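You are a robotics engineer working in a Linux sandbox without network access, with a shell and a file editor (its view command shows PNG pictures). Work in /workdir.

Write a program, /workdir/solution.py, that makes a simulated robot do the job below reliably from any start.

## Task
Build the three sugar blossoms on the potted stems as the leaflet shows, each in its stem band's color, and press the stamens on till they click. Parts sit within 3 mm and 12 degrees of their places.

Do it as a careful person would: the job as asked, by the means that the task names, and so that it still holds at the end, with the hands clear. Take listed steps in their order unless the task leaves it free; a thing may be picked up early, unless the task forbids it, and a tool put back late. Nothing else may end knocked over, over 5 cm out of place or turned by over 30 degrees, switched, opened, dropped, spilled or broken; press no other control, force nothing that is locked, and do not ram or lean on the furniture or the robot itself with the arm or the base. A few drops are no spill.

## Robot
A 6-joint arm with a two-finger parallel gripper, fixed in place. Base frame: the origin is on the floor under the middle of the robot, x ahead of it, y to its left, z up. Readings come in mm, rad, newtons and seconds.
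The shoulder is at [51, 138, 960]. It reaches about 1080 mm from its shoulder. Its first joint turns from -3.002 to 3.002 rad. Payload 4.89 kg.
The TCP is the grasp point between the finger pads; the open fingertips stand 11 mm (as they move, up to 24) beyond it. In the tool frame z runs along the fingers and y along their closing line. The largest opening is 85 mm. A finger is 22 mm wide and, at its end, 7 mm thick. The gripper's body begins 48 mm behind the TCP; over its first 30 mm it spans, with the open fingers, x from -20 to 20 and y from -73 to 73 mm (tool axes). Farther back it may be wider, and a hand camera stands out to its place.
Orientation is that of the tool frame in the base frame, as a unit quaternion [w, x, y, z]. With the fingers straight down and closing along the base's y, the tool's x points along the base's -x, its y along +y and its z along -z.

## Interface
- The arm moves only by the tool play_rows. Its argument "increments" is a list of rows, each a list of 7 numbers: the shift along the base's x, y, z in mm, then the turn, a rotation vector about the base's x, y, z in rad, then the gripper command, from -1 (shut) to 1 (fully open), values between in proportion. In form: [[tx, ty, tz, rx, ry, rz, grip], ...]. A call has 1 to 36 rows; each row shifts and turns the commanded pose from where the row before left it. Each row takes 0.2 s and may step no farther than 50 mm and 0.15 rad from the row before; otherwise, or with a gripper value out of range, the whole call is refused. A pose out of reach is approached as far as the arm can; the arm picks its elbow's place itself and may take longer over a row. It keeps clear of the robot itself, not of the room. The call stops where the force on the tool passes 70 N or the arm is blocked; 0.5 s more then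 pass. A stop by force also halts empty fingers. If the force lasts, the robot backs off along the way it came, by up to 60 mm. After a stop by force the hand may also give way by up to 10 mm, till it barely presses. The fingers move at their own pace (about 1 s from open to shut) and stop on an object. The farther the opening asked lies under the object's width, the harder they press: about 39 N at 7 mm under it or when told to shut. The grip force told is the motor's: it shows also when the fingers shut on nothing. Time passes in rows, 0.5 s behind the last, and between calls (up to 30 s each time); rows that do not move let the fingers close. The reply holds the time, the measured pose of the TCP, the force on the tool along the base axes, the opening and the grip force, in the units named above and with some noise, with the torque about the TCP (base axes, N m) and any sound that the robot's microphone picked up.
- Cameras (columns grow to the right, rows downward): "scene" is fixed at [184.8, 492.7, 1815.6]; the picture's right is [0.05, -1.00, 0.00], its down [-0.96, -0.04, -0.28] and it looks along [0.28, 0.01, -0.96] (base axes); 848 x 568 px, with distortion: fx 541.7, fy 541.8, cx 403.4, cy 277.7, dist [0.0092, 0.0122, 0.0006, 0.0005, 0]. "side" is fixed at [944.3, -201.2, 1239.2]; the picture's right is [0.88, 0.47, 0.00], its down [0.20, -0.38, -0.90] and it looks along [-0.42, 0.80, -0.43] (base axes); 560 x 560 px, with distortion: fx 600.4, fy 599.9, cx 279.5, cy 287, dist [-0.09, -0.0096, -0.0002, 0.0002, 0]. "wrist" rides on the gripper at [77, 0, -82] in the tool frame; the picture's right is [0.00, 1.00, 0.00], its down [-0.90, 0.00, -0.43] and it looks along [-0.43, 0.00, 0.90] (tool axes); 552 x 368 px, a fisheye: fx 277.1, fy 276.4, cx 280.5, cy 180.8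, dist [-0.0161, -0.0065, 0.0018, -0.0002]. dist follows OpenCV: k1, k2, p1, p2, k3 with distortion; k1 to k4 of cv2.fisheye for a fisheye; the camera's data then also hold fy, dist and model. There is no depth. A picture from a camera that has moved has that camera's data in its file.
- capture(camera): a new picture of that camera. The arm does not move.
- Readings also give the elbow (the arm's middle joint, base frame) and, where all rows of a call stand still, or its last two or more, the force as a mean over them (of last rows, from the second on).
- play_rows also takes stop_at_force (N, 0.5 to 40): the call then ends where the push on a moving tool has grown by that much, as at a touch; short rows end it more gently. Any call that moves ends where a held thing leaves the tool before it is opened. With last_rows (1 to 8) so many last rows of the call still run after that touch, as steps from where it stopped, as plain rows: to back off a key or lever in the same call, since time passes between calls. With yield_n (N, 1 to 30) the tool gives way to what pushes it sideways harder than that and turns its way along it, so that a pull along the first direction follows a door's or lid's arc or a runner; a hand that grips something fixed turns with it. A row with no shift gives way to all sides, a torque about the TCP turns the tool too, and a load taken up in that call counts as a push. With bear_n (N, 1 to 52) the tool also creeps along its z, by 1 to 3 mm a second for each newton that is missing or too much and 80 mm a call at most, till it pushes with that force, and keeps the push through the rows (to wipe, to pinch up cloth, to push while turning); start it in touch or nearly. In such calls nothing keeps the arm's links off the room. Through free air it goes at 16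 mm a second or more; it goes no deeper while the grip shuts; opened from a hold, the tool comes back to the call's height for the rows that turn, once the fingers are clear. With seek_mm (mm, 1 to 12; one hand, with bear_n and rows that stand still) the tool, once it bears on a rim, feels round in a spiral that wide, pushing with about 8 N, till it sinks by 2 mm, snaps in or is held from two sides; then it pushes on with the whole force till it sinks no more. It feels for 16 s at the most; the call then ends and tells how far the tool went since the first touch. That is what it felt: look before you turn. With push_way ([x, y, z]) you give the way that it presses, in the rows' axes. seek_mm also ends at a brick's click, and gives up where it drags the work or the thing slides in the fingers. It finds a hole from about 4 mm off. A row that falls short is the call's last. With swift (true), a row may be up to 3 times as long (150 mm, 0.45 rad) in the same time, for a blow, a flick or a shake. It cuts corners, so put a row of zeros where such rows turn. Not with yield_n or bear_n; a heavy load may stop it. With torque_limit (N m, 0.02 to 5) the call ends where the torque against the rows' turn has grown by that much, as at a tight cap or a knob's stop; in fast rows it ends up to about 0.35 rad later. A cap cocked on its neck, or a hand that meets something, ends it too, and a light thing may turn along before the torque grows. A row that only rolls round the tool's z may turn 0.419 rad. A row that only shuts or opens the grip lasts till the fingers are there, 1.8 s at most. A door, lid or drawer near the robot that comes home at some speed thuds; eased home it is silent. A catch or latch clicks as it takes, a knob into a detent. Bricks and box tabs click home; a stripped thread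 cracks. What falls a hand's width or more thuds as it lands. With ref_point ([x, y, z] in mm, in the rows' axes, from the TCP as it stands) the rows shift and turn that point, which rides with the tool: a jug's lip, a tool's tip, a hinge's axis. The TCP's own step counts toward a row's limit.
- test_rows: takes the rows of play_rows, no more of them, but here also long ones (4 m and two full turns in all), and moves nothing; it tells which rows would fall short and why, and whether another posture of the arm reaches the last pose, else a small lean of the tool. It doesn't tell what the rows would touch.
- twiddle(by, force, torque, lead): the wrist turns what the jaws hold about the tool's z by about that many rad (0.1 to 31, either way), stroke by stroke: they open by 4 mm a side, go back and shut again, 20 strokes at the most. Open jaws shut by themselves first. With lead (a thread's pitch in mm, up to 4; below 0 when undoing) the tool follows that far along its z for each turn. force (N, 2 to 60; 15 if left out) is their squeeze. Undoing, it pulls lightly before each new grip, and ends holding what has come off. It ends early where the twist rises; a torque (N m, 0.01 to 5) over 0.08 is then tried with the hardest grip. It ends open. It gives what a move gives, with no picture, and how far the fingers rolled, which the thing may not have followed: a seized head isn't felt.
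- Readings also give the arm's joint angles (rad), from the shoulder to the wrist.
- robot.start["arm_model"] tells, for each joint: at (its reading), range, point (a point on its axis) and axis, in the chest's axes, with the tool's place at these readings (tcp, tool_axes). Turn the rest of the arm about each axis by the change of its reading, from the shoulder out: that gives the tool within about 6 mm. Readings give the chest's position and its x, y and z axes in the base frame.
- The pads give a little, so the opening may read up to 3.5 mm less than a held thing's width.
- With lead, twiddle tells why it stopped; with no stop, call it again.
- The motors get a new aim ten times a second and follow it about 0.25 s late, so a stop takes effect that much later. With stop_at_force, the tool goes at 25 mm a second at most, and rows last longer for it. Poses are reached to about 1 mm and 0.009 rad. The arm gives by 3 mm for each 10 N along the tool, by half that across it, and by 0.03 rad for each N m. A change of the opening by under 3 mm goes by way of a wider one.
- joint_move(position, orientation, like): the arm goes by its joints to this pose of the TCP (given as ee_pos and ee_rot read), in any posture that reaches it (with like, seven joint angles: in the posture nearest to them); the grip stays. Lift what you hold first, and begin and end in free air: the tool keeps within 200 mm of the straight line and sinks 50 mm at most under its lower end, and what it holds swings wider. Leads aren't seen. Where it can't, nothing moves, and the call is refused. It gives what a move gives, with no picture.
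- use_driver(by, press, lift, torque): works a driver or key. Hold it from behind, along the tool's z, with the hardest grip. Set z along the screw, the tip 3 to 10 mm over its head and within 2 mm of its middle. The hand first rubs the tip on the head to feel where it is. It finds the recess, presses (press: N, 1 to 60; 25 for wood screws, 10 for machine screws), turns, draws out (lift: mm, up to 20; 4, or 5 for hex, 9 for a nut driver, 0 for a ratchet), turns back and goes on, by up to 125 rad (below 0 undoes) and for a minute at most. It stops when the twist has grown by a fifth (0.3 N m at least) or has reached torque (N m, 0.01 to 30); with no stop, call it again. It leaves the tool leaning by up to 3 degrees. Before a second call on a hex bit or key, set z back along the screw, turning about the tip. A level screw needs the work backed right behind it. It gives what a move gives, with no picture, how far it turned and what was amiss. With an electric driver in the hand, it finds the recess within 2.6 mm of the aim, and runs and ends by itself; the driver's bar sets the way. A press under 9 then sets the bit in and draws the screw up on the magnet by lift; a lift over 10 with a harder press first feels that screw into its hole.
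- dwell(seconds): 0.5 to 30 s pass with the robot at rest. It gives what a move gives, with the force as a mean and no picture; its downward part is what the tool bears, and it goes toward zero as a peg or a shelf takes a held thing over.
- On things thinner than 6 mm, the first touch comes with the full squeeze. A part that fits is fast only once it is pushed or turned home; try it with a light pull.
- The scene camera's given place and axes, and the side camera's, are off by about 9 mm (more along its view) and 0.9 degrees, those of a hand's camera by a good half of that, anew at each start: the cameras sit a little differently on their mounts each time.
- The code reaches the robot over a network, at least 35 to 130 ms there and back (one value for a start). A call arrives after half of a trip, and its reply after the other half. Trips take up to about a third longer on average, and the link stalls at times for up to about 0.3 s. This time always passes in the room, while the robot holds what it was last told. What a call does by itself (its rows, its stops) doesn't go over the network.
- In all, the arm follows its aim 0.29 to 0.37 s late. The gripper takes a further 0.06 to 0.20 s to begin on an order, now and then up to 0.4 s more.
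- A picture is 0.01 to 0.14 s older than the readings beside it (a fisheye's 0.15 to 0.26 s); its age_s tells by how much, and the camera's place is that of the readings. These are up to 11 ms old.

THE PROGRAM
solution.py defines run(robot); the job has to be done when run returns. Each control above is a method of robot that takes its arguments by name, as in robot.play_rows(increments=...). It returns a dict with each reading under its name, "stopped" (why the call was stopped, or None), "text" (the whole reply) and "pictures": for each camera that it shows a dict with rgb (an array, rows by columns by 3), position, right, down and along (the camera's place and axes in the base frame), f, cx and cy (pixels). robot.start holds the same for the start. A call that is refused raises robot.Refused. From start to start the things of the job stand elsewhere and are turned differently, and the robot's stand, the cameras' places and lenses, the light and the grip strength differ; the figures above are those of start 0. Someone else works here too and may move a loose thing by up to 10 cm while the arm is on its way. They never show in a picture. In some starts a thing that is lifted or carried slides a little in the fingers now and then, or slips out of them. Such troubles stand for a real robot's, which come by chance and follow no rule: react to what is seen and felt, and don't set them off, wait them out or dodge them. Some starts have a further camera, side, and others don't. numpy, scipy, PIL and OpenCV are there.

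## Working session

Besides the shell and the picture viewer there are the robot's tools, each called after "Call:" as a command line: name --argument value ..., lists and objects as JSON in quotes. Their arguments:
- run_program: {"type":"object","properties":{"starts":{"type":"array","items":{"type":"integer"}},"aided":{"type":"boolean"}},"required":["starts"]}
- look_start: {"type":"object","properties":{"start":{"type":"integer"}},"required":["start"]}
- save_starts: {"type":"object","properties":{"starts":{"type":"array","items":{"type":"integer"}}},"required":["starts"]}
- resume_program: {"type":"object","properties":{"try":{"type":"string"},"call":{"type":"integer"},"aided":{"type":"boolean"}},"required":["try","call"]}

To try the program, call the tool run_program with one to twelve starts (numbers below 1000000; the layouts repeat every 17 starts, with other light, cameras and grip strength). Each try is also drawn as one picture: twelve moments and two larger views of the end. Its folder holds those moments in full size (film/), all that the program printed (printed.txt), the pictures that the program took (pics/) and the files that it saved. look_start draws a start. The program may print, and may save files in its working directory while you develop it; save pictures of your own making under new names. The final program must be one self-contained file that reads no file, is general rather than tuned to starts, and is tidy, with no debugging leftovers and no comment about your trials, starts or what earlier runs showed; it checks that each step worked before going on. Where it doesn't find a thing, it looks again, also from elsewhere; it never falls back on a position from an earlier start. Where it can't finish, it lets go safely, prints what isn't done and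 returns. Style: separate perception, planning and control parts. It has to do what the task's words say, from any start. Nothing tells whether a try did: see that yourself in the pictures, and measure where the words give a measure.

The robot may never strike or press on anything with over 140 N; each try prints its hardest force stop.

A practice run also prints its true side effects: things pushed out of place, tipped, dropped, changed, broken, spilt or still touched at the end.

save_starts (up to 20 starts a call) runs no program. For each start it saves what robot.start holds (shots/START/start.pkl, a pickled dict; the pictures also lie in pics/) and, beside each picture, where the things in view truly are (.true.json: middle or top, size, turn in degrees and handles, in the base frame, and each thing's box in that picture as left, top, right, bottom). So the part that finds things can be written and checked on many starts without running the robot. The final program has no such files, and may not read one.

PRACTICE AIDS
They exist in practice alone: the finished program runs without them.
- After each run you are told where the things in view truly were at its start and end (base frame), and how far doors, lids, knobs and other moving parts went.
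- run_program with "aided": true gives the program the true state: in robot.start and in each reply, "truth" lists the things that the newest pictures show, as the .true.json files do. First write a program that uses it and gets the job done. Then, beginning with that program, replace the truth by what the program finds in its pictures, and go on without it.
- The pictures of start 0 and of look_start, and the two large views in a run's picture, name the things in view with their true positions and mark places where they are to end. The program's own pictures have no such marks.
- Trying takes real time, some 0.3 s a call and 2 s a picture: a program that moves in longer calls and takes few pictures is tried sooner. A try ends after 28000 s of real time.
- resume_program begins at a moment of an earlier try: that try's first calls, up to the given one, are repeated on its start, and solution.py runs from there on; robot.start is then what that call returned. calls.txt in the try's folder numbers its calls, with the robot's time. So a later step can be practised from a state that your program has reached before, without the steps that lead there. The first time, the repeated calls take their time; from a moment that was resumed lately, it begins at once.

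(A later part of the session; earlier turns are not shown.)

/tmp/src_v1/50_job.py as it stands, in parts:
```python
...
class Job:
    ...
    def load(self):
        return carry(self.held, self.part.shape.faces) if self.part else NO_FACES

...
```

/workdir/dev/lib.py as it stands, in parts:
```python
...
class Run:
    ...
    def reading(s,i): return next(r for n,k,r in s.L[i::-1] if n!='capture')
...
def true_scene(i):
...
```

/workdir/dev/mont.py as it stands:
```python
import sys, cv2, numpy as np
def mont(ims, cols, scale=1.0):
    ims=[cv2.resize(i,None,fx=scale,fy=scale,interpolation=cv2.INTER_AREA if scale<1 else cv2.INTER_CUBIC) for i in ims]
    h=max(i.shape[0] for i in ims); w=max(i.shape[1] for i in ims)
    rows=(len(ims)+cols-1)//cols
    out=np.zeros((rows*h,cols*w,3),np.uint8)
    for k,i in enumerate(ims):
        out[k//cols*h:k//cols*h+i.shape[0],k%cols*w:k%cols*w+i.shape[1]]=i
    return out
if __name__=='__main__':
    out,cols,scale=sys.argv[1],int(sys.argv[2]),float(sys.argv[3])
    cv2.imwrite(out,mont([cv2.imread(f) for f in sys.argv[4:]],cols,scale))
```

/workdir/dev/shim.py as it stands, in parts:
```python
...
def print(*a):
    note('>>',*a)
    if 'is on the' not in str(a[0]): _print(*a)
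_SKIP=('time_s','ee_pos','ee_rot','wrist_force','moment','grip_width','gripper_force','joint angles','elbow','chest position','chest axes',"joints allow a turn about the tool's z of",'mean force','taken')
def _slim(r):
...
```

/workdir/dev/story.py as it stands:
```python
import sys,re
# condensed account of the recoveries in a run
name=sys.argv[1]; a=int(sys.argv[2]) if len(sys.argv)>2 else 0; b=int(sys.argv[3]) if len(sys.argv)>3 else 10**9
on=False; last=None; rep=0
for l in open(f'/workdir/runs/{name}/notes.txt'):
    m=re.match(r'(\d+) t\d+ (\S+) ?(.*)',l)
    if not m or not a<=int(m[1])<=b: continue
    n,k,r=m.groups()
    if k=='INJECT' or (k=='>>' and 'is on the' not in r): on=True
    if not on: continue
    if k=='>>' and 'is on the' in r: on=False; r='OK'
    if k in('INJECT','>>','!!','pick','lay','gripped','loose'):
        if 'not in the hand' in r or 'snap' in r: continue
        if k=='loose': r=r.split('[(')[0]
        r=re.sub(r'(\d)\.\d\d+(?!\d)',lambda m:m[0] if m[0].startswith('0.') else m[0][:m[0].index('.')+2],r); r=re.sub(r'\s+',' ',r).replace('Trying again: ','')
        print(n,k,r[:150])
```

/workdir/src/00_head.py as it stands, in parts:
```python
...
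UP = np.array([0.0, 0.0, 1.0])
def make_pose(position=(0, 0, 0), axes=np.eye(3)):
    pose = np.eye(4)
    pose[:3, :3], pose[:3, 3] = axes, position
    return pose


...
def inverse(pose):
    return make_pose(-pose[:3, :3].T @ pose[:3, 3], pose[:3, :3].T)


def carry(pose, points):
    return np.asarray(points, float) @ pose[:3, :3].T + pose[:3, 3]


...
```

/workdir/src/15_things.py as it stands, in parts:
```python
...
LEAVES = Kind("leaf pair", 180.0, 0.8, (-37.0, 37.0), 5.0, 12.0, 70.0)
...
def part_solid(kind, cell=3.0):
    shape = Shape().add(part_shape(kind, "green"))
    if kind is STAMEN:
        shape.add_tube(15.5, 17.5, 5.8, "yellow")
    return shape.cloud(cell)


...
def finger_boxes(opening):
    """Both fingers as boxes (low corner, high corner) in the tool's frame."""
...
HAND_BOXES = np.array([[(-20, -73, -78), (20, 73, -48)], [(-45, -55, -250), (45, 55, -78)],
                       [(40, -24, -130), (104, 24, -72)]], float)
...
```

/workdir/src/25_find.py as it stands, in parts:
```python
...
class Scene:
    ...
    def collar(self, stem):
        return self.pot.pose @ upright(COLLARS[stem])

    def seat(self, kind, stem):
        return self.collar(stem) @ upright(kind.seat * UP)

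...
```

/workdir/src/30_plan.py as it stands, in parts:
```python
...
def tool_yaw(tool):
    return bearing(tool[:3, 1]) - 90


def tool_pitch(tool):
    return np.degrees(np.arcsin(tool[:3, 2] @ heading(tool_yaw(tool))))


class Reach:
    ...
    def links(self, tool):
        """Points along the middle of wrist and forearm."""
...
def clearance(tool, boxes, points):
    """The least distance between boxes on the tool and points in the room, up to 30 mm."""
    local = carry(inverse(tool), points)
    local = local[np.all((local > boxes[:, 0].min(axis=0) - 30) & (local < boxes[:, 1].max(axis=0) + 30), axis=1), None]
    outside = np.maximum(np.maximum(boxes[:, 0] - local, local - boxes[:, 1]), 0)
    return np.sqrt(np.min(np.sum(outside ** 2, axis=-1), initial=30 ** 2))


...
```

```bash
cd /workdir; python - <<'E'
s=open('dev/story.py').read()
s=s.replace("        if k=='loose': r=r.split('[(')[0]\n","        if k=='loose':\n            r=r.split('[(')[0]\n            if float(r.split('edge')[1].split()[0])<0.17: continue\n        if 'heard: thud' in r and 'stopped' not in r: continue\n")
s=s.replace("r=re.sub(r'(\\d)\\.\\d\\d+(?!\\d)',lambda m:m[0] if m[0].startswith('0.') else m[0][:m[0].index('.')+2],r)","r=re.sub(r'\\d+\\.\\d+',lambda m:m[0] if float(m[0])<1 and k=='loose' else '%.0f'%float(m[0]) if float(m[0])>9 else '%.1f'%float(m[0]),r)")
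open('dev/story.py','w').write(s)
E
python dev/story.py 014_start7 | cut -c1-150 | head -130
```

```text
91 INJECT green leaf pair 1 19
115 loose green leaf pair cover 0.73 edge 0.51 [694 487. 762] 0.96 
115 pick green leaf pair True yaw -29 pitch 0.8 rel 0.0 74 85
124 gripped 74 13 [-0.2 -0.1 0.5] [0.3 0.5 0.9]
147 >> OK
160 INJECT green calyx 1 14
184 loose green calyx cover 0.47 edge 0.44 [450 577 755] 179 
184 pick green calyx False yaw 41 pitch 30 rel 149 13 23
192 gripped 13 13 [0. 0.0 0.7 ] [-0.4 -0.2 0.7]
193 lay green calyx yaw -240 pitch -48 tilt 101 [375 688 783]
211 >> a move was cut short (it fell short).
212 >> a move was cut short (it fell short).
229 loose green calyx cover 0.45 edge 0.25 [380 678 758 ] 65 
273 loose green calyx cover 0.45 edge 0.26 [380 678 758] 64 
335 loose green calyx cover 0.48 edge 0.27 [380 678 758] 65 
454 pick green calyx False yaw -242 pitch -20 rel 85 27 37
463 gripped 28 13 [ 0.1 -0.0 0.1] [ 0.2 -0.2 -0.0]
464 lay green calyx yaw -165 pitch -60 tilt 25 [370 666 782 ]
487 loose green calyx cover 0.76 edge 0.45 [378 665 756] 0.98 
487 pick green calyx True yaw 36 pitch 6.8 rel 6.0 26 38
495 gripped 26 14 [0. 0.2 0.1] [ 0.1 -0.2 -0.3]
521 >> OK
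579 INJECT green calyx 1 8
604 loose green calyx cover 0.50 edge 0.34 [583 439 765] 179 
604 pick green calyx False yaw 24 pitch 30 rel 149 13 23
613 gripped 0.2 1.8 [-1.0 -0.6 3.3] [-0.5 -0.4 1.2]
615 >> the fingers missed the green calyx.
632 loose green calyx cover 0.54 edge 0.33 [588 442 765] 180 
632 pick green calyx False yaw -7.8 pitch 30 rel 150 14 23
641 gripped 13 13 [ 0.1 -0.0 1.0] [-0.1 0.0 0.1]
642 lay green calyx yaw -240 pitch -48 tilt 102 [376 688 781]
665 loose green calyx cover 0.31 edge 0.23 [380 665 758 ] 65 
709 loose green calyx cover 0.34 edge 0.24 [380 665 758] 65 
762 loose green calyx cover 0.38 edge 0.25 [380 665 758] 64 
856 >> a move was cut short (it fell short).
873 loose green calyx cover 0.47 edge 0.26 [380 665 758] 65 
917 loose green calyx cover 0.41 edge 0.24 [380 665 758 ] 65 
970 loose green calyx cover 0.40 edge 0.24 [380 665 758] 64 
998 !! play_rows ['out of reach, approached as far as the arm can: row 13 (row 13: joint 3 at its end (1 is at the shoulder); short by 17 mm and 0.0 r
998 >> a move was cut short (it fell short).
1015 loose green calyx cover 0.40 edge 0.25 [380 665. 758] 65 
1059 loose green calyx cover 0.40 edge 0.25 [381 665 758 ] 65 
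1112 loose green calyx cover 0.40 edge 0.25 [380 665 758] 64 
1220 >> a move was cut short (it fell short).
1236 loose green calyx cover 0.45 edge 0.26 [380 665 758] 65 
1280 loose green calyx cover 0.45 edge 0.27 [380 665 758] 64 
1333 loose green calyx cover 0.45 edge 0.27 [380 665 758] 65 
1455 pick green calyx False yaw -233 pitch -20 rel 85 27 37
1463 gripped 28 14 [0.0 0.2 0.0] [ 0.4 -0.0 -0.3 ]
1464 lay green calyx yaw -165 pitch -60 tilt 25 [371 666 782]
1483 !! play_rows ['stops so far: 1, the hardest at 72 N', 'stopped in row 25: the force on the tool passed its limit at 72 N (the readings are from a
1483 >> a move was cut short (stopped in row 25: the force on the tool passed its limit at 72 N (the readings are from after the stop); the commanded 
1484 !! play_rows ['stops so far: 1, the hardest at 72 N'] [381, 660, 1011] 85
1485 !! play_rows ['stops so far: 1, the hardest at 72 N'] [247, 663, 1010] 85
1487 !! play_rows ['stops so far: 1, the hardest at 72 N'] [353, 593, 1015] 85
1489 !! play_rows ['stops so far: 1, the hardest at 72 N'] [474, 555, 1011] 85
1491 !! play_rows ['stops so far: 1, the hardest at 72 N'] [394, 679, 1030] 85
1493 !! play_rows ['stops so far: 1, the hardest at 72 N'] [382, 674, 821] 85
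1495 !! play_rows ['stops so far: 1, the hardest at 72 N'] [383, 675, 1011] 85
1496 !! play_rows ['stops so far: 1, the hardest at 72 N'] [381, 662, 824] 85
1498 !! play_rows ['stops so far: 1, the hardest at 72 N'] [382, 661, 1012] 85
1499 !! play_rows ['stops so far: 1, the hardest at 72 N'] [389, 674, 887] 85
1500 loose green calyx cover 0.78 edge 0.49 [386 675 756] 0.93 
1500 pick green calyx True yaw -1.4 pitch 0.8 rel 0.0 26 38
1501 !! play_rows ['stops so far: 1, the hardest at 72 N'] [386, 673, 1009] 85
1502 !! play_rows ['stops so far: 1, the hardest at 72 N'] [384, 672, 814] 39
1503 !! play_rows ['stops so far: 1, the hardest at 72 N'] [386, 673, 801] 39
1504 !! play_rows ['stops so far: 1, the hardest at 72 N'] [386, 673, 799] 39
1505 !! play_rows ['stops so far: 1, the hardest at 72 N'] [386, 674, 798] 39
1506 !! play_rows ['stops so far: 1, the hardest at 72 N', "stopped in row 4: the force on the tool changed by as much as was asked; the commanded pos
1507 !! play_rows ['stops so far: 1, the hardest at 72 N'] [385, 672, 814] 39
1507 >> the fingers met something beside the green calyx.
1508 !! play_rows ['stops so far: 1, the hardest at 72 N'] [384, 672, 1006] 39
1509 !! play_rows ['stops so far: 1, the hardest at 72 N'] [242, 660, 1003] 39
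1511 !! play_rows ['stops so far: 1, the hardest at 72 N'] [350, 591, 1011] 39
1513 !! play_rows ['stops so far: 1, the hardest at 72 N'] [468, 555, 1003] 39
1515 !! play_rows ['stops so far: 1, the hardest at 72 N'] [391, 677, 1026] 39
1517 !! play_rows ['stops so far: 1, the hardest at 72 N'] [382, 675, 825] 85
1519 !! play_rows ['stops so far: 1, the hardest at 72 N'] [380, 669, 1006] 85
1520 !! play_rows ['stops so far: 1, the hardest at 72 N'] [381, 658, 824] 85
1522 !! play_rows ['stops so far: 1, the hardest at 72 N'] [381, 662, 1004] 85
1523 !! play_rows ['stops so far: 1, the hardest at 72 N'] [388, 673, 891] 85
1524 loose green calyx cover 0.75 edge 0.48 [386 675 756] 1.1 
1524 pick green calyx True yaw 34 pitch 13 rel 12 26 38
1525 !! play_rows ['stops so far: 1, the hardest at 72 N'] [390, 672, 1004] 85
1526 !! play_rows ['stops so far: 1, the hardest at 72 N'] [381, 670, 811] 38
1527 !! play_rows ['stops so far: 1, the hardest at 72 N'] [382, 670, 794] 38
1528 !! play_rows ['stops so far: 1, the hardest at 72 N'] [382, 672, 798] 38
1529 !! play_rows ['stops so far: 1, the hardest at 72 N'] [382, 673, 799] 38
1530 !! play_rows ['stops so far: 1, the hardest at 72 N'] [381, 674, 779] 38
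1531 !! play_rows ['stops so far: 1, the hardest at 72 N'] [382, 674, 779] 38
1532 !! play_rows ['stops so far: 1, the hardest at 72 N'] [382, 672, 780] 38
1533 !! play_rows ['stops so far: 1, the hardest at 72 N'] [382, 672, 779] 38
1534 !! play_rows ['stops so far: 1, the hardest at 72 N'] [382, 672, 779] 26
1534 gripped 26 14 [-0.2 -0.1 -0.1 ] [ 0.2 -0.7 0.3 ]
1536 !! play_rows ['stops so far: 1, the hardest at 72 N'] [383, 672, 792] 26
1537 !! play_rows ['stops so far: 1, the hardest at 72 N'] [384, 673, 1001] 26
1538 !! play_rows ['stops so far: 1, the hardest at 72 N'] [492, 752, 1002] 26
1540 !! play_rows ['stops so far: 1, the hardest at 72 N'] [550, 658, 1003] 26
1542 !! play_rows ['stops so far: 1, the hardest at 72 N'] [508, 698, 984] 26
1544 !! play_rows ['stops so far: 1, the hardest at 72 N'] [507, 698, 980] 26
1545 !! play_rows ['stops so far: 1, the hardest at 72 N'] [506, 701, 979] 26
1546 !! play_rows ['stops so far: 1, the hardest at 72 N'] [506, 701, 982] 26
1547 !! play_rows ['stops so far: 1, the hardest at 72 N'] [506, 701, 981] 26
1548 !! play_rows ['stops so far: 1, the hardest at 72 N'] [506, 702, 979] 26
1549 !! play_rows ['stops so far: 1, the hardest at 72 N'] [506, 702, 978] 26
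1550 !! play_rows ['stops so far: 1, the hardest at 72 N'] [507, 702, 975] 26
1551 !! play_rows ['stops so far: 1, the hardest at 72 N'] [508, 702, 951] 26
1553 !! play_rows ['stops so far: 1, the hardest at 72 N'] [508, 702, 951] 32
1554 !! play_rows ['stops so far: 1, the hardest at 72 N'] [508, 700, 990] 32
1555 !! play_rows ['stops so far: 1, the hardest at 72 N'] [508, 700, 1004] 32
1556 !! play_rows ['stops so far: 1, the hardest at 72 N'] [497, 744, 1004] 32
1557 >> OK
1571 INJECT purple large ring 1 14
1572 !! play_rows ['stops so far: 1, the hardest at 72 N'] [540, 752, 1003] 60
1574 !! play_rows ['stops so far: 1, the hardest at 72 N'] [641, 712, 1002] 50
1576 !! play_rows ['stops so far: 1, the hardest at 72 N'] [632, 716, 1002] 50
1578 !! play_rows ['stops so far: 1, the hardest at 72 N'] [532, 753, 1005] 50
1580 !! play_rows ['stops so far: 1, the hardest at 72 N'] [304, 816, 1004] 50
1582 !! play_rows ['stops so far: 1, the hardest at 72 N'] [409, 748, 1011] 50
1584 !! play_rows ['stops so far: 1, the hardest at 72 N'] [531, 713, 1004] 50
1586 !! play_rows ['stops so far: 1, the hardest at 72 N'] [364, 699, 1024] 50
1588 !! play_rows ['stops so far: 1, the hardest at 72 N'] [274, 931, 836] 85
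1589 loose purple large ring cover 0.50 edge 0.24 [276 923 771] 15 
1590 !! play_rows ['stops so far: 1, the hardest at 72 N'] [263, 898, 1006] 85
1591 !! play_rows ['stops so far: 1, the hardest at 72 N'] [254, 966, 818] 85
1593 !! play_rows ['stops so far: 1, the hardest at 72 N'] [250, 959, 1006] 85
1594 !! play_rows ['stops so far: 1, the hardest at 72 N'] [295, 902, 850] 85
1596 !! play_rows ['stops so far: 1, the hardest at 72 N'] [286, 879, 1003] 85
1597 !! play_rows ['stops so far: 1, the hardest at 72 N'] [302, 902, 852] 85Traceback (most recent call last):
  File "/workdir/dev/story.py", line 19, in <module>
    print(n,k,r[:150])
    ~~~~~^^^^^^^^^^^^^
BrokenPipeError: [Errno 32] Broken pipe
```

```bash
cd /workdir; sed -i "s/'mean force','taken')/'mean force','taken','stops so far')/" dev/shim.py; sed -i "s/^    n,k,r=m.groups()/    n,k,r=m.groups(); r=re.sub(r\"'stops so far[^']*',? ?\",'',r)\n    if 'play_rows []' in r: continue/" dev/story.py
cat > dev/calls.py <<'E'
import pickle,sys,numpy as np
L=pickle.load(open(f'/workdir/runs/{sys.argv[1]}/log.pkl','rb'))
for rng in sys.argv[2:]:
  a,b=map(int,rng.split('-'))
  for i in range(a,b+1):
    n,k,r=L[i]
    if n=='capture': continue
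    rows=np.array(k['increments']); print(i,len(rows),rows[:,:3].sum(0).round(),'%.2f'%np.linalg.norm(rows[:,3:6],axis=1).sum(),'->',r['ee_pos'],np.degrees(r['joint angles'])[[0,1,3,4,5,6]].round(),r['wrist_force'],r['grip_width'],(r['stopped'] or '')[:60],[l[:160] for l in r['text'].split('\n') if 'out of reach' in l] or '')
  print()
E
python dev/calls.py 014_start7 193-198 209-213 1464-1484 854-857 997-999; python dev/story.py 014_start7 1571 | cut -c1-150 | head -60
```

```text
193 3 [ 0.  0. 14.] 0.00 -> [439.3, 567.9, 794.9] [ 46.  39. 111. 179.  92.   4.] [-0.1, -0.1, 0.1] 13.0  
194 6 [  0.   0. 215.] 0.00 -> [438.7, 566.7, 1008.0] [ 46.  17. 103. 150.  92.   4.] [0.1, 0.9, 0.6] 13.0  
195 33 [ -67.  122. -210.] 1.91 -> [373.2, 690.5, 798.2] [ 66.  70.  33.  70. 127. -42.] [-0.1, 0.7, 0.5] 13.0  
196 8 [  0.   0. -15.] 0.00 -> [373.2, 687.7, 783.8] [ 66.  70.  35.  72. 127. -42.] [0.2, 0.4, -0.6] 13.0  
197 3 [0. 0. 0.] 0.00 -> [373.2, 687.7, 783.8] [ 66.  70.  35.  72. 127. -42.] [0.2, 0.0, -0.4] 24.6  
198 4 [ 0.  0. 30.] 0.00 -> [372.3, 687.9, 813.2] [ 66.  69.  34.  69. 127. -42.] [-0.5, -0.1, -0.7] 24.6  

210 6 [  0.   0. 187.] 0.00 -> [377.9, 679.2, 1009.7] [ 58.  34.  67. 107. 101.  63.] [-0.2, -0.3, 0.7] 85.0  
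211 25 [  -1.  -12. -187.] 1.29 -> [370.6, 665.4, 837.3] [ 54.  39. 105. 182.  88.  -9.] [-18.2, -11.6, 31.7] 85.5  
212 5 [  0.   0. 172.] 0.00 -> [374.4, 668.5, 994.1] [ 52.  24. 100. 159.  83. -10.] [-0.1, 0.0, 0.8] 85.3  
213 1 [ 0.  0. 15.] 0.00 -> [373.6, 668.3, 1007.7] [ 52.  23.  99. 157.  83. -10.] [-0.4, -0.1, 0.4] 85.3  

1464 3 [ 0.  0. 14.] 0.00 -> [383.1, 661.6, 800.2] [ 59.  50.  69. 111. 109. -65.] [0.0, 0.4, 0.1] 27.5  
1465 7 [  0.   0. 237.] 0.00 -> [384.1, 663.9, 1040.2] [ 59.  41.  49.  82. 109. -65.] [-0.9, 0.2, -0.3] 27.5  
1466 32 [  -7.    7. -241.] 1.39 -> [373.2, 671.5, 799.7] [  67.   57.   94.  198.  133. -146.] [0.4, 0.2, 0.2] 27.5  
1467 9 [  0.   0. -17.] 0.00 -> [374.9, 670.0, 781.2] [  67.   59.   94.  200.  133. -146.] [0.1, 0.2, 2.3] 27.5  
1468 3 [0. 0. 0.] 0.00 -> [374.8, 670.1, 780.7] [  67.   59.   94.  200.  133. -146.] [-0.5, 0.1, -0.3] 39.5  
1469 4 [ 0.  0. 30.] 0.00 -> [375.8, 669.9, 809.6] [  67.   56.   95.  197.  133. -146.] [-0.5, -0.2, -1.0] 39.5  
1470 7 [  0.   0. 228.] 0.00 -> [376.0, 666.8, 1039.6] [  67.   32.   95.  173.  133. -146.] [-0.5, 0.0, -0.3] 39.5  
1471 36 [-117.   -2.    0.] 3.40 -> [255.4, 666.6, 1038.6] [ 64.  25.  75. 105.  95.  51.] [-0.7, 0.2, -0.9] 39.5  
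1472 8 [ -7.  -0. -30.] 0.19 -> [249.1, 666.9, 1008.3] [ 66.  27.  79. 110.  99.  63.] [0.6, 0.3, 0.3] 39.5  
1474 12 [106. -70.   6.] 1.06 -> [354.3, 596.0, 1013.9] [ 52.  23.  81. 104.  90. -11.] [-0.9, -0.8, -0.2] 39.5  
1476 12 [120. -37.  -6.] 1.06 -> [475.6, 559.8, 1008.3] [ 39.  27.  78. 105.  80. -84.] [0.8, 0.0, 0.2] 39.5  
1478 15 [-78. 123.  21.] 1.17 -> [397.4, 680.5, 1029.5] [54. 58. 17. 55. 93. -8.] [0.1, -0.3, -0.5] 39.5  
1480 26 [ -13.   -4. -208.] 1.34 -> [385.2, 675.7, 819.3] [ 58.  44.  79. 129. 101.  64.] [-0.1, -0.3, 0.4] 85.2  
1482 6 [  0.   0. 187.] 0.00 -> [387.3, 675.7, 1009.5] [ 57.  34.  67. 106. 101.  64.] [-0.9, 0.3, 0.9] 85.2  
1483 25 [  -1.  -12. -187.] 1.29 -> [379.1, 660.0, 855.0] [ 54.  38. 106. 183.  89.  -8.] [-0.3, 0.6, -0.7] 82.5 stopped in row 25: the force on the tool passed its limit at 
1484 5 [  0.   0. 154.] 0.00 -> [381.0, 660.2, 1010.7] [ 53.  23. 101. 162.  87.  -9.] [-0.6, -0.4, 0.2] 85.1  

854 15 [-176.   55.   21.] 1.17 -> [668.2, 462.4, 1025.5] [28. 59. 14. 54. 93. -6.] [-0.5, 0.1, -0.5] 85.2  
856 23 [ -12.   64. -184.] 1.17 -> [657.1, 524.0, 839.9] [ 32.  50.  63. 113.  90.  61.] [-0.2, -0.2, -0.5] 85.2  
857 5 [  0.   0. 169.] 0.00 -> [656.9, 526.2, 1012.4] [32. 44. 48. 92. 90. 61.] [0.9, 0.4, 0.2] 85.2  

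998 18 [ 195.  240. -146.] 0.99 -> [375.1, 988.7, 974.0] [ 64.  79.   1. 116.  85.  -6.] [0.6, 0.1, 1.3] 85.2  ['out of reach, approached as far as the arm can: row 13 (row 13: joint 3 at its end (1 is at the shoulder); short by 17.0 mm and 0.0 rad)']
999 1 [ -6. -13.  35.] 0.00 -> [368.4, 976.0, 1009.7] [ 64.  70.  15. 120.  85.  -6.] [-0.7, 0.4, -0.1] 85.2  

1571 INJECT purple large ring 1 14
1589 loose purple large ring cover 0.50 edge 0.24 [276 923 771] 15 
1630 loose purple large ring cover 0.68 edge 0.17 [278 940 758] 88 
1633 loose purple large ring cover 0.35 edge 0.20 [ 374 1086 755] 1.5 
1633 loose purple large ring cover 0.46 edge 0.22 [ 374 1087 755] 0.66 
1653 loose purple large ring cover 0.30 edge 0.20 [ 374 1087 754] 1.9 
1653 loose purple large ring cover 0.39 edge 0.22 [ 374 1087 754. ] 1.7 
1656 loose purple large ring cover 0.66 edge 0.19 [277 940 758] 89 
1769 >> Left for now: the fingers cannot get at the purple large ring.
1769 pick white large ring True yaw 64 pitch 6.0 rel 6.0 55 67
1773 !! play_rows ['out of reach, approached as far as the arm can: row 8 (row 8: joint 3 at its end (1 is at the shoulder); short by 12 mm and 0.0 ra
1773 >> a move was cut short (it fell short).
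1773 pick white large ring True yaw 64 pitch 6.0 rel 6.0 55 67
1778 >> the white large ring is not where it was.
1795 loose white large ring cover 0.86 edge 0.43 [281 898 771] 168 
1795 pick white large ring False yaw 54 pitch 30 rel 161 56 65
1804 gripped 56 11 [-0.4 -1.7 5.3] [0.1 0.5 2.4]
1806 !! play_rows ['stopped in row 3: the held thing left the tool; the commanded pose is now the measured one'] [275, 891, 832] 54
1806 >> a move was cut short (stopped in row 3: the held thing left the tool; the commanded pose is now the measured one).
1823 loose white large ring cover 0.91 edge 0.39 [279 894 769] 172 
1823 pick white large ring False yaw 55 pitch 30 rel 157 55 65
1830 gripped 55 13 [-0.5 -1.2 6.1] [ 0.6 -0.0 2.3]
1831 lay white large ring yaw -165 pitch -60 tilt 97 [375 667 790]
1834 !! play_rows ['heard: thud', 'stopped in row 1: the held thing left the tool; the commanded pose is now the measured one'] [375, 663, 1036] 53
1834 >> a move was cut short (stopped in row 1: the held thing left the tool; the commanded pose is now the measured one).
1857 loose white large ring cover 0.66 edge 0.49 [427 697 756] 179 
1857 pick white large ring False yaw -7.7 pitch 30 rel 151 55 66
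1865 gripped 54 11 [-1.9 -0.8 5.3] [ 0.4 -0.2 3.0]
1866 lay white large ring yaw -165 pitch -60 tilt 91 [371 668 781 ]
1893 loose white large ring cover 0.78 edge 0.49 [352 661 757] 1.2 
1893 pick white large ring True yaw 52 pitch 1.1 rel 0.0 55 67
1901 gripped 54 11 [0.0 0.1 0.4] [-0.1 0.1 0.9 ]
1924 >> OK
1959 >> Left for now: the fingers cannot get at the purple large ring.
1959 pick white small ring True yaw 64 pitch 0.0 rel 0.0 40 52
1967 gripped 40 14 [ 0.1 -0.1 -0.1] [ 0.3 0.4 -0.1]
1969 INJECT white small ring 0 8
1994 loose white small ring cover 0.93 edge 0.43 [322 767 782] 0.10 
1994 pick white small ring True yaw 62 pitch 0.0 rel 0.0 40 52
2002 gripped 41 14 [ 0.0 -0.1 -0.2] [0.3 0.2 0.2]
2026 >> OK
2104 >> the board of greens was out of sight.
2104 pick yellow stamen True yaw 39 pitch 0.0 rel 0.0 13 25
2106 >> the board of greens has moved.
2106 pick yellow stamen True yaw 48 pitch 0.0 rel 0.0 13 25
2112 >> the board of greens was out of sight.
2112 pick yellow stamen True yaw 46 pitch 0.0 rel 0.0 13 25
2114 >> the board of greens has moved.
2114 pick yellow stamen True yaw 58 pitch 0.0 rel 0.0 13 25
2118 >> the yellow stamen is not where it was.
2135 loose yellow stamen cover 0.90 edge 0.45 [677 386 783] 0.00 
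2135 pick yellow stamen True yaw 48 pitch 0.0 rel 0.0 13 25
2142 gripped 12 14 [0.1 0.1 0.1] [ 0.3 0.5 -0.1]
2145 INJECT yellow stamen 0 14
2169 loose yellow stamen cover 0.86 edge 0.51 [666 421 767] 0.00 
2169 pick yellow stamen True yaw -268 pitch 0.0 rel 0.0 13 25
2174 !! play_rows ["stopped in row 5: the force on the tool changed by as much as was asked; the commanded pose now lies on the row's line, as far alo
2175 gripped 13 14 [-0.0 -0.0 0.0] [-0.6 1.2 3.2 ]
2203 >> OK
2207 >> Not done on the purple stem: large ring, small ring, stamen.
```

```bash
cd /workdir; ls runs/014_start7/film runs/014_start7 | head -30; python - <<'E'
import pickle
L=pickle.load(open('/workdir/runs/014_start7/log.pkl','rb'))
print(L[211][2]['text']); print(L[1483][2]['text'])
L=pickle.load(open('/workdir/runs/014_start0/log.pkl','rb'))
i=next(i for i,c in enumerate(L) if 'passed its limit' in c[2]['text']); print(i,L[i][2]['text'])
E
```

```text
runs/014_start7:
calls.txt
film
film.png
log.pkl
notes.txt
pics
printed.txt
solution.py

runs/014_start7/film:
00_0s.png
01_79s.png
02_230s.png
03_462s.png
04_797s.png
05_1101s.png
06_1672s.png
07_2303s.png
08_2836s.png
09_3314s.png
10_4078s.png
11_4648s.png
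time_s: 374.7
ee_pos: [370.6, 665.4, 837.3]
ee_rot: [0.287, -0.5, 0.806, 0.138]
wrist_force: [-18.2, -11.6, 31.7]
mean force: [-16.46, -10.94, 32.31]
moment: [-1.06, -2.0, -1.25]
grip_width: 85.5
gripper_force: 0.1
joint angles: [0.937, 0.686, 0.0, 1.84, 3.171, 1.532, -0.159]
elbow: [214.9, 221.8, 1287.8]
joints allow a turn about the tool's z of: [3.142, -2.793]
chest position: [-0.8, -0.7, 960.1]
chest axes: [[1.0, 0.0, 0.0009], [0.0, 1.0, 0.0009], [-0.0009, -0.0009, 1.0]]
time_s: 3249.1
ee_pos: [379.1, 660.0, 855.0]
ee_rot: [0.306, -0.486, 0.808, 0.133]
wrist_force: [-0.3, 0.6, -0.7]
mean force: [-25.19, -22.63, 56.44]
moment: [-0.03, -0.03, -0.04]
grip_width: 82.5
gripper_force: 0.5
joint angles: [0.934, 0.656, 0.0, 1.855, 3.192, 1.56, -0.147]
elbow: [210.1, 212.8, 1296.4]
joints allow a turn about the tool's z of: [3.142, -2.793]
chest position: [0.3, -0.2, 960.2]
chest axes: [[1.0, -0.0002, -0.0001], [0.0002, 1.0, 0.0001], [0.0001, -0.0001, 1.0]]
stops so far: 1, the hardest at 72 N
stopped in row 25: the force on the tool passed its limit at 72 N (the readings are from after the stop); the commanded pose is now the measured one
205 time_s: 356.4
ee_pos: [548.4, 444.7, 884.6]
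ee_rot: [0.294, -0.336, 0.881, 0.156]
wrist_force: [2.0, 0.7, -1.8]
moment: [0.02, -0.02, 0.02]
grip_width: 86.1
gripper_force: 0.3
joint angles: [0.438, 0.468, 0.0, 2.08, 3.183, 1.314, -0.208]
elbow: [229.9, 87.4, 1338.2]
joints allow a turn about the tool's z of: [3.142, -2.793]
chest position: [0.8, 0.6, 959.8]
chest axes: [[1.0, 0.0, -0.0006], [0.0, 1.0, -0.0006], [0.0006, 0.0006, 1.0]]
stops so far: 1, the hardest at 88 N
stopped in row 25: the force on the tool passed its limit at 88 N (the readings are from after the stop); the commanded pose is now the measured one
```

View /workdir/runs/014_start7/film.png

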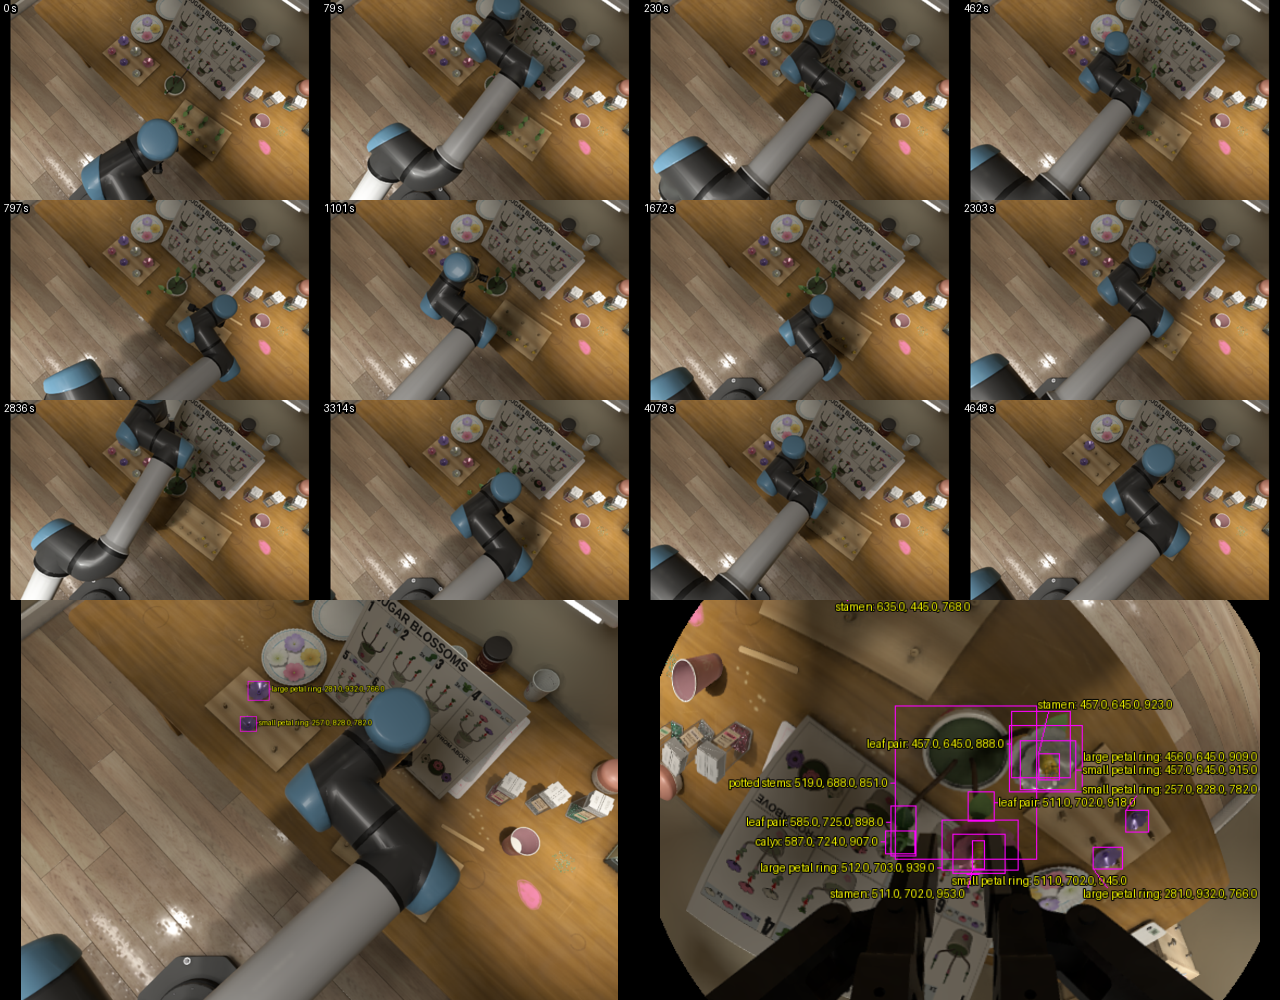

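```bash
cd /workdir; grep -E "confirm|discover" runs/014_start7/notes.txt | awk '$1>150 && $1<260' | cut -c1-130; echo; grep -E "confirm pot|discover pot" runs/014_start0/notes.txt | awk '$1>150 && $1<260' | cut -c1-130; python - <<'E'
exec(open('/workdir/dev/lib.py').read())
for st,i in ((7,211),(0,204),(0,205)):
    R=Run('014_start%d'%st); sc,Re=true_scene(st); r=R.reading(i)
    w,x,y,z=r['ee_rot']; T=make_pose(r['ee_pos'],Rotation.from_quat([x,y,z,w]).as_matrix())
    P=np.concatenate([carry(sc.pot.pose,sc.pot.solid)]+[carry(sc.seat(LEAVES,s),part_solid(LEAVES)) for s in range(3)])
    print(st,tool_yaw(T),tool_pitch(T),clearance(T,finger_boxes(85),P),clearance(T,HAND_BOXES,P),cdist(Re.links(T),P).min(),[carry(inverse(T),carry(sc.collar(s),37*UP)) for s in range(3)])
E
```

```text
168 t268 confirm pot edge 0.47 996.71 colour 0.85 0.63 [511.62 691.87 750.31] 46.95
176 t282 confirm pot edge 0.45 1088.62 colour 0.80 0.95 [512.22 692.26 750.4 ] 46.99
176 t282 confirm board of greens edge 0.39 512.38 colour 0.76 1.00 [613.13 487.18 749.96] -38.58
207 t360 confirm pot edge 0.12 1120.01 colour 0.36 1.00 [516.9  687.06 750.41] 42.31
207 t360 discover pot 0.44 [520.22 684.76 750.4 ] 29.00
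207 t360 confirm pot edge 0.30 1088.04 colour 0.46 1.00 [521.79 686.17 750.4 ] 31.28
221 t391 confirm pot edge 0.29 1270.44 colour 0.56 1.00 [522.02 687.25 750.43] 32.75

155 t253 confirm pot edge 0.38 496.00 colour 0.59 0.93 [553.52 563.22 749.54] -114.05
162 t260 confirm pot edge 0.54 743.44 colour 0.87 0.92 [553.32 563.2  749.46] -113.99
170 t273 confirm pot edge 0.48 1134.87 colour 0.84 0.98 [553.21 563.54 749.59] -114.02
193 t328 confirm pot edge 0.53 716.13 colour 0.85 0.92 [553.09 564.02 749.51] -114.07
201 t344 confirm pot edge 0.47 845.12 colour 0.85 1.00 [553.24 563.62 749.61] -114.07
210 t362 confirm pot edge 0.53 670.12 colour 0.86 0.92 [550.37 563.7  749.57] -112.39
218 t376 confirm pot edge 0.47 1069.46 colour 0.83 1.00 [550.02 563.43 749.68] -112.37
239 t429 confirm pot edge 0.52 625.91 colour 0.85 0.92 [549.84 563.73 749.6 ] -112.48
247 t444 confirm pot edge 0.46 769.08 colour 0.82 1.00 [550.12 563.55 749.65] -112.55
7 62.39068063634062 36.96059900993036 22.491873789045258 22.856916494365176 218.03023988863328 [array([-180.72, -135.83,   29.21]), array([-139.87,  -97.72,  -29.69]), array([-59.03, -94.88, -53.13])]
0 -28.016913888202154 -0.027746054748007645 30.0 30.0 318.9085588534712 [array([51.34, 21.99, 79.17]), array([36.73, 99.34, 59.31]), array([ 61.99, 173.79,  89.47])]
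0 43.308809666473934 38.670220992492595 0.0 30.0 227.8142892962898 [array([-39.5 ,  53.55, -22.94]), array([-112.27,   65.97,   10.85]), array([-140.07,  111.32,   76.13])]
```

```bash
cd /workdir; wc -l src/*.py dev/*.py; ls runs | tail -20; cat src/00_head.py src/10_shape.py
```

```text
    88 src/00_head.py
   121 src/10_shape.py
   145 src/15_things.py
   239 src/20_view.py
   323 src/25_find.py
   104 src/27_loose.py
   345 src/30_plan.py
   157 src/40_arm.py
   446 src/50_job.py
    54 dev/base.py
     9 dev/build.py
    53 dev/calib.py
     9 dev/calls.py
    28 dev/cam.py
    15 dev/dropset.py
    21 dev/events.py
    15 dev/heldlog.py
    15 dev/kin.py
    63 dev/lib.py
    19 dev/looselib.py
    18 dev/meas.py
    12 dev/mont.py
    21 dev/planeval.py
    12 dev/rect.py
    98 dev/shapefit.py
    35 dev/shim.py
    20 dev/story.py
    34 dev/x_drops.py
    25 dev/x_inject.py
  2544 total
012_start11
012_start12
012_start13
012_start14
012_start15
012_start16
012_start2
012_start5
012_start6
012_start9
013_start0
013_start11
013_start3
013_start4
013_start7
013_start8
014_start0
014_start3
014_start7
014_start9
"""Builds three sugar blossoms on the stems of a pot.

Lengths are in mm, forces in N and angles in degrees unless a name says otherwise.
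Poses are 4 x 4 matrices in the robot's base frame.
"""
import contextlib
import copy
import functools
import itertools
import re
from collections import namedtuple

import cv2
import numpy as np
from scipy.optimize import least_squares
from scipy.spatial.distance import cdist
from scipy.spatial.transform import Rotation

# ======================================================================================
# Geometry
# ======================================================================================

UP = np.array([0.0, 0.0, 1.0])


def make_pose(position=(0, 0, 0), axes=np.eye(3)):
    pose = np.eye(4)
    pose[:3, :3], pose[:3, 3] = axes, position
    return pose


def turn(order, angles):
    return Rotation.from_euler(order, angles, degrees=True).as_matrix()


def upright(position, yaw=0.0):
    return make_pose(position, turn("z", yaw))


def shifted(pose, shift):
    return make_pose(pose[:3, 3] + shift, pose[:3, :3])


def twisted(pose, twist):
    """The pose after a shift (mm) and a turn (rad) about its own origin, in outer axes."""
    return make_pose(pose[:3, 3] + twist[:3], Rotation.from_rotvec(twist[3:]).as_matrix() @ pose[:3, :3])


def twist_between(start, end):
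    return np.r_[end[:3, 3] - start[:3, 3], Rotation.from_matrix(end[:3, :3] @ start[:3, :3].T).as_rotvec()]


def inverse(pose):
    return make_pose(-pose[:3, :3].T @ pose[:3, 3], pose[:3, :3].T)


def carry(pose, points):
    return np.asarray(points, float) @ pose[:3, :3].T + pose[:3, 3]


def unit(vectors):
    return vectors / np.maximum(np.linalg.norm(vectors, axis=-1, keepdims=True), 1e-9)


def wrap(angle, period=360.0):
    return (angle + period / 2) % period - period / 2


def bearing(vector):
    return np.degrees(np.arctan2(vector[1], vector[0]))


def heading(angle):
    return turn("z", angle)[:, 0]


def yaw_of(pose):
    return bearing(pose[:3, 0])


def tilt_of(pose):
    return np.degrees(np.arccos(np.clip(pose[2, 2], -1, 1)))


def circle(radius, height, count):
    angles = 2 * np.pi * (np.arange(count) + 0.5) / count
    return np.c_[radius * np.cos(angles), radius * np.sin(angles), np.full(count, float(height))]


# ======================================================================================
# Models of the things
# ======================================================================================

class Shape:
    """A rigid thing as a camera sees it.

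    It has sharp edges, round sides, faces that hide what is behind them, spots that show its colour
    and gaps beside it that do not.
    """

    def __init__(self):
        self.edges = np.zeros((0, 3, 3))    # point, step along the edge, way into the surface
        self.sides = np.zeros((0, 3, 3))    # point on the axis, step along it, (radius, 0, 0)
        self.spots = np.zeros((0, 4))       # point, +1 for a spot or -1 for a gap
        self.faces = np.zeros((0, 3, 3))
        self.edge_colours, self.side_colours, self.spot_colours = [], [], []

    def add_edge(self, points, inward, colour):
        edges = np.stack([points, np.gradient(points, axis=0), unit(inward)], axis=1)
        self.edges = np.r_[self.edges, edges]
        self.edge_colours += [colour] * len(points)
        return self

    def add_rim(self, radius, height, colour, hole=False):
        points = circle(radius, height, int(np.clip(4 * radius, 10, 90)))
        return self.add_edge(points, points * [1, 1, 0] * (1 if hole else -1), colour)

    def add_strip(self, left, right):
        faces = np.r_[np.stack([left[:-1], left[1:], right[1:]], axis=1),
                      np.stack([left[:-1], right[:-1], right[1:]], axis=1)]
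        areas = np.linalg.norm(np.cross(faces[:, 1] - faces[:, 0], faces[:, 2] - faces[:, 0]), axis=1)
        self.faces = np.r_[self.faces, faces[areas > 1e-6]]
        return self

    def add_spots(self, points, colour, sign=1):
        self.spots = np.r_[self.spots, np.c_[points, np.full(len(points), sign)]]
        self.spot_colours += [colour] * len(points)
        return self

    def add_tube(self, low, high, radius, colour, top_radius=None):
        """A closed cylinder or cone round the z axis."""
        top_radius = radius if top_radius is None else top_radius
        count = int(np.clip((high - low) / 1.2, 2, 30))
        share = (np.arange(count) + 0.5) / count
        sides = np.zeros((count, 3, 3))
        sides[:, 0, 2], sides[:, 1, 2] = low + share * (high - low), (high - low) / count
        sides[:, 2, 0] = radius + share * (top_radius - radius)
        self.sides = np.r_[self.sides, sides]
        self.side_colours += [colour] * count
        corners = 8 if radius < 20 else 20
        rings = [circle(r, z, corners)[np.arange(corners + 1) % corners]
                 for r, z in ((0, low), (radius, low), (top_radius, high), (0, high))]
        for lower, upper in zip(rings, rings[1:]):
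            self.add_strip(lower, upper)
        return self

    def add_box(self, low, high):
        loop = np.array([[low[0], low[1]], [high[0], low[1]], [high[0], high[1]], [low[0], high[1]], [low[0], low[1]]])
        bottom, top = np.c_[loop, np.full(5, low[2])], np.c_[loop, np.full(5, high[2])]
        return self.add_strip(bottom, top).add_strip(top[:2], top[3:1:-1]).add_strip(bottom[:2], bottom[3:1:-1])

    def add(self, other, pose=np.eye(4), gaps=True):
        axes = pose[:3, :3].T
        edges, sides = other.edges @ axes, other.sides.copy()
        edges[:, 0] += pose[:3, 3]
        sides[:, 0], sides[:, 1] = carry(pose, sides[:, 0]), sides[:, 1] @ axes
        self.edges, self.sides = np.r_[self.edges, edges], np.r_[self.sides, sides]
        self.faces = np.r_[self.faces, carry(pose, other.faces)]
        kept = (other.spots[:, 3] > 0) | gaps
        self.spots = np.r_[self.spots, np.c_[carry(pose, other.spots[kept, :3]), other.spots[kept, 3]]]
        self.edge_colours += other.edge_colours
        self.side_colours += other.side_colours
        self.spot_colours += list(itertools.compress(other.spot_colours, kept))
        return self

    def outline(self, eye):
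        """Edges and silhouettes for a camera at eye (the shape's frame), with their colours."""
        centre, step, radius = self.sides[:, 0], self.sides[:, 1], self.sides[:, 2, :1]
        across = unit(np.cross(step, centre - eye))
        flanks = [np.stack([centre + way * radius * across, step, -way * across], axis=1) for way in (1, -1)]
        return np.concatenate([self.edges] + flanks), np.array(self.edge_colours + 2 * self.side_colours)

    def cloud(self, cell):
        """Points about cell mm apart all over the faces, and those of the edges."""
        points = []
        for face in self.faces:
            count = int(np.linalg.norm(face - np.roll(face, 1, axis=0), axis=1).max() / cell * 1.5) + 1
            shares = np.array([(i, j, count - i - j) for i in range(count + 1) for j in range(count + 1 - i)]) / count
            points.append(shares @ face)
        points = np.concatenate(points)
        return np.r_[points[np.unique(np.round(points / cell), axis=0, return_index=True)[1]], self.edges[:, 0]]


def resample(points, count):
    lengths = np.r_[0, np.cumsum(np.linalg.norm(np.diff(points, axis=0), axis=1))]
    stations = (np.arange(count) + 0.5) / count * lengths[-1]
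    return np.stack([np.interp(stations, lengths, column) for column in points.T], axis=1)


def blade_ring(half_outline, count, root, colour, samples, first=0.0):
    """count leaves round the z axis; half_outline is the right half of the one that points along y."""
    right = np.array(half_outline, float)
    blade = Shape()
    for half in (right, right * [-1, 1, 1]):
        points = resample(half, samples)
        blade.add_edge(points, (points * [0, 1, 1] + root) / 2 - points, colour)
        blade.add_strip(half, np.broadcast_to(root, half.shape))
        blade.add_spots(0.65 * resample(half, samples // 6) + 0.35 * np.array(root), colour)
    shape = Shape()
    for index in range(count):
        shape.add(blade, upright((0, 0, 0), first + 360 / count * index))
    return shape


def hub(radius, height, colour):
    shape = Shape().add_tube(0, height, radius, colour).add_rim(radius, height, colour).add_rim(radius, 0, colour)
    shape.add_rim(BORE, height, colour, hole=True).add_rim(BORE, 0, colour, hole=True)
    return shape.add_spots(circle(0.72 * radius, height, 4), colour)
```

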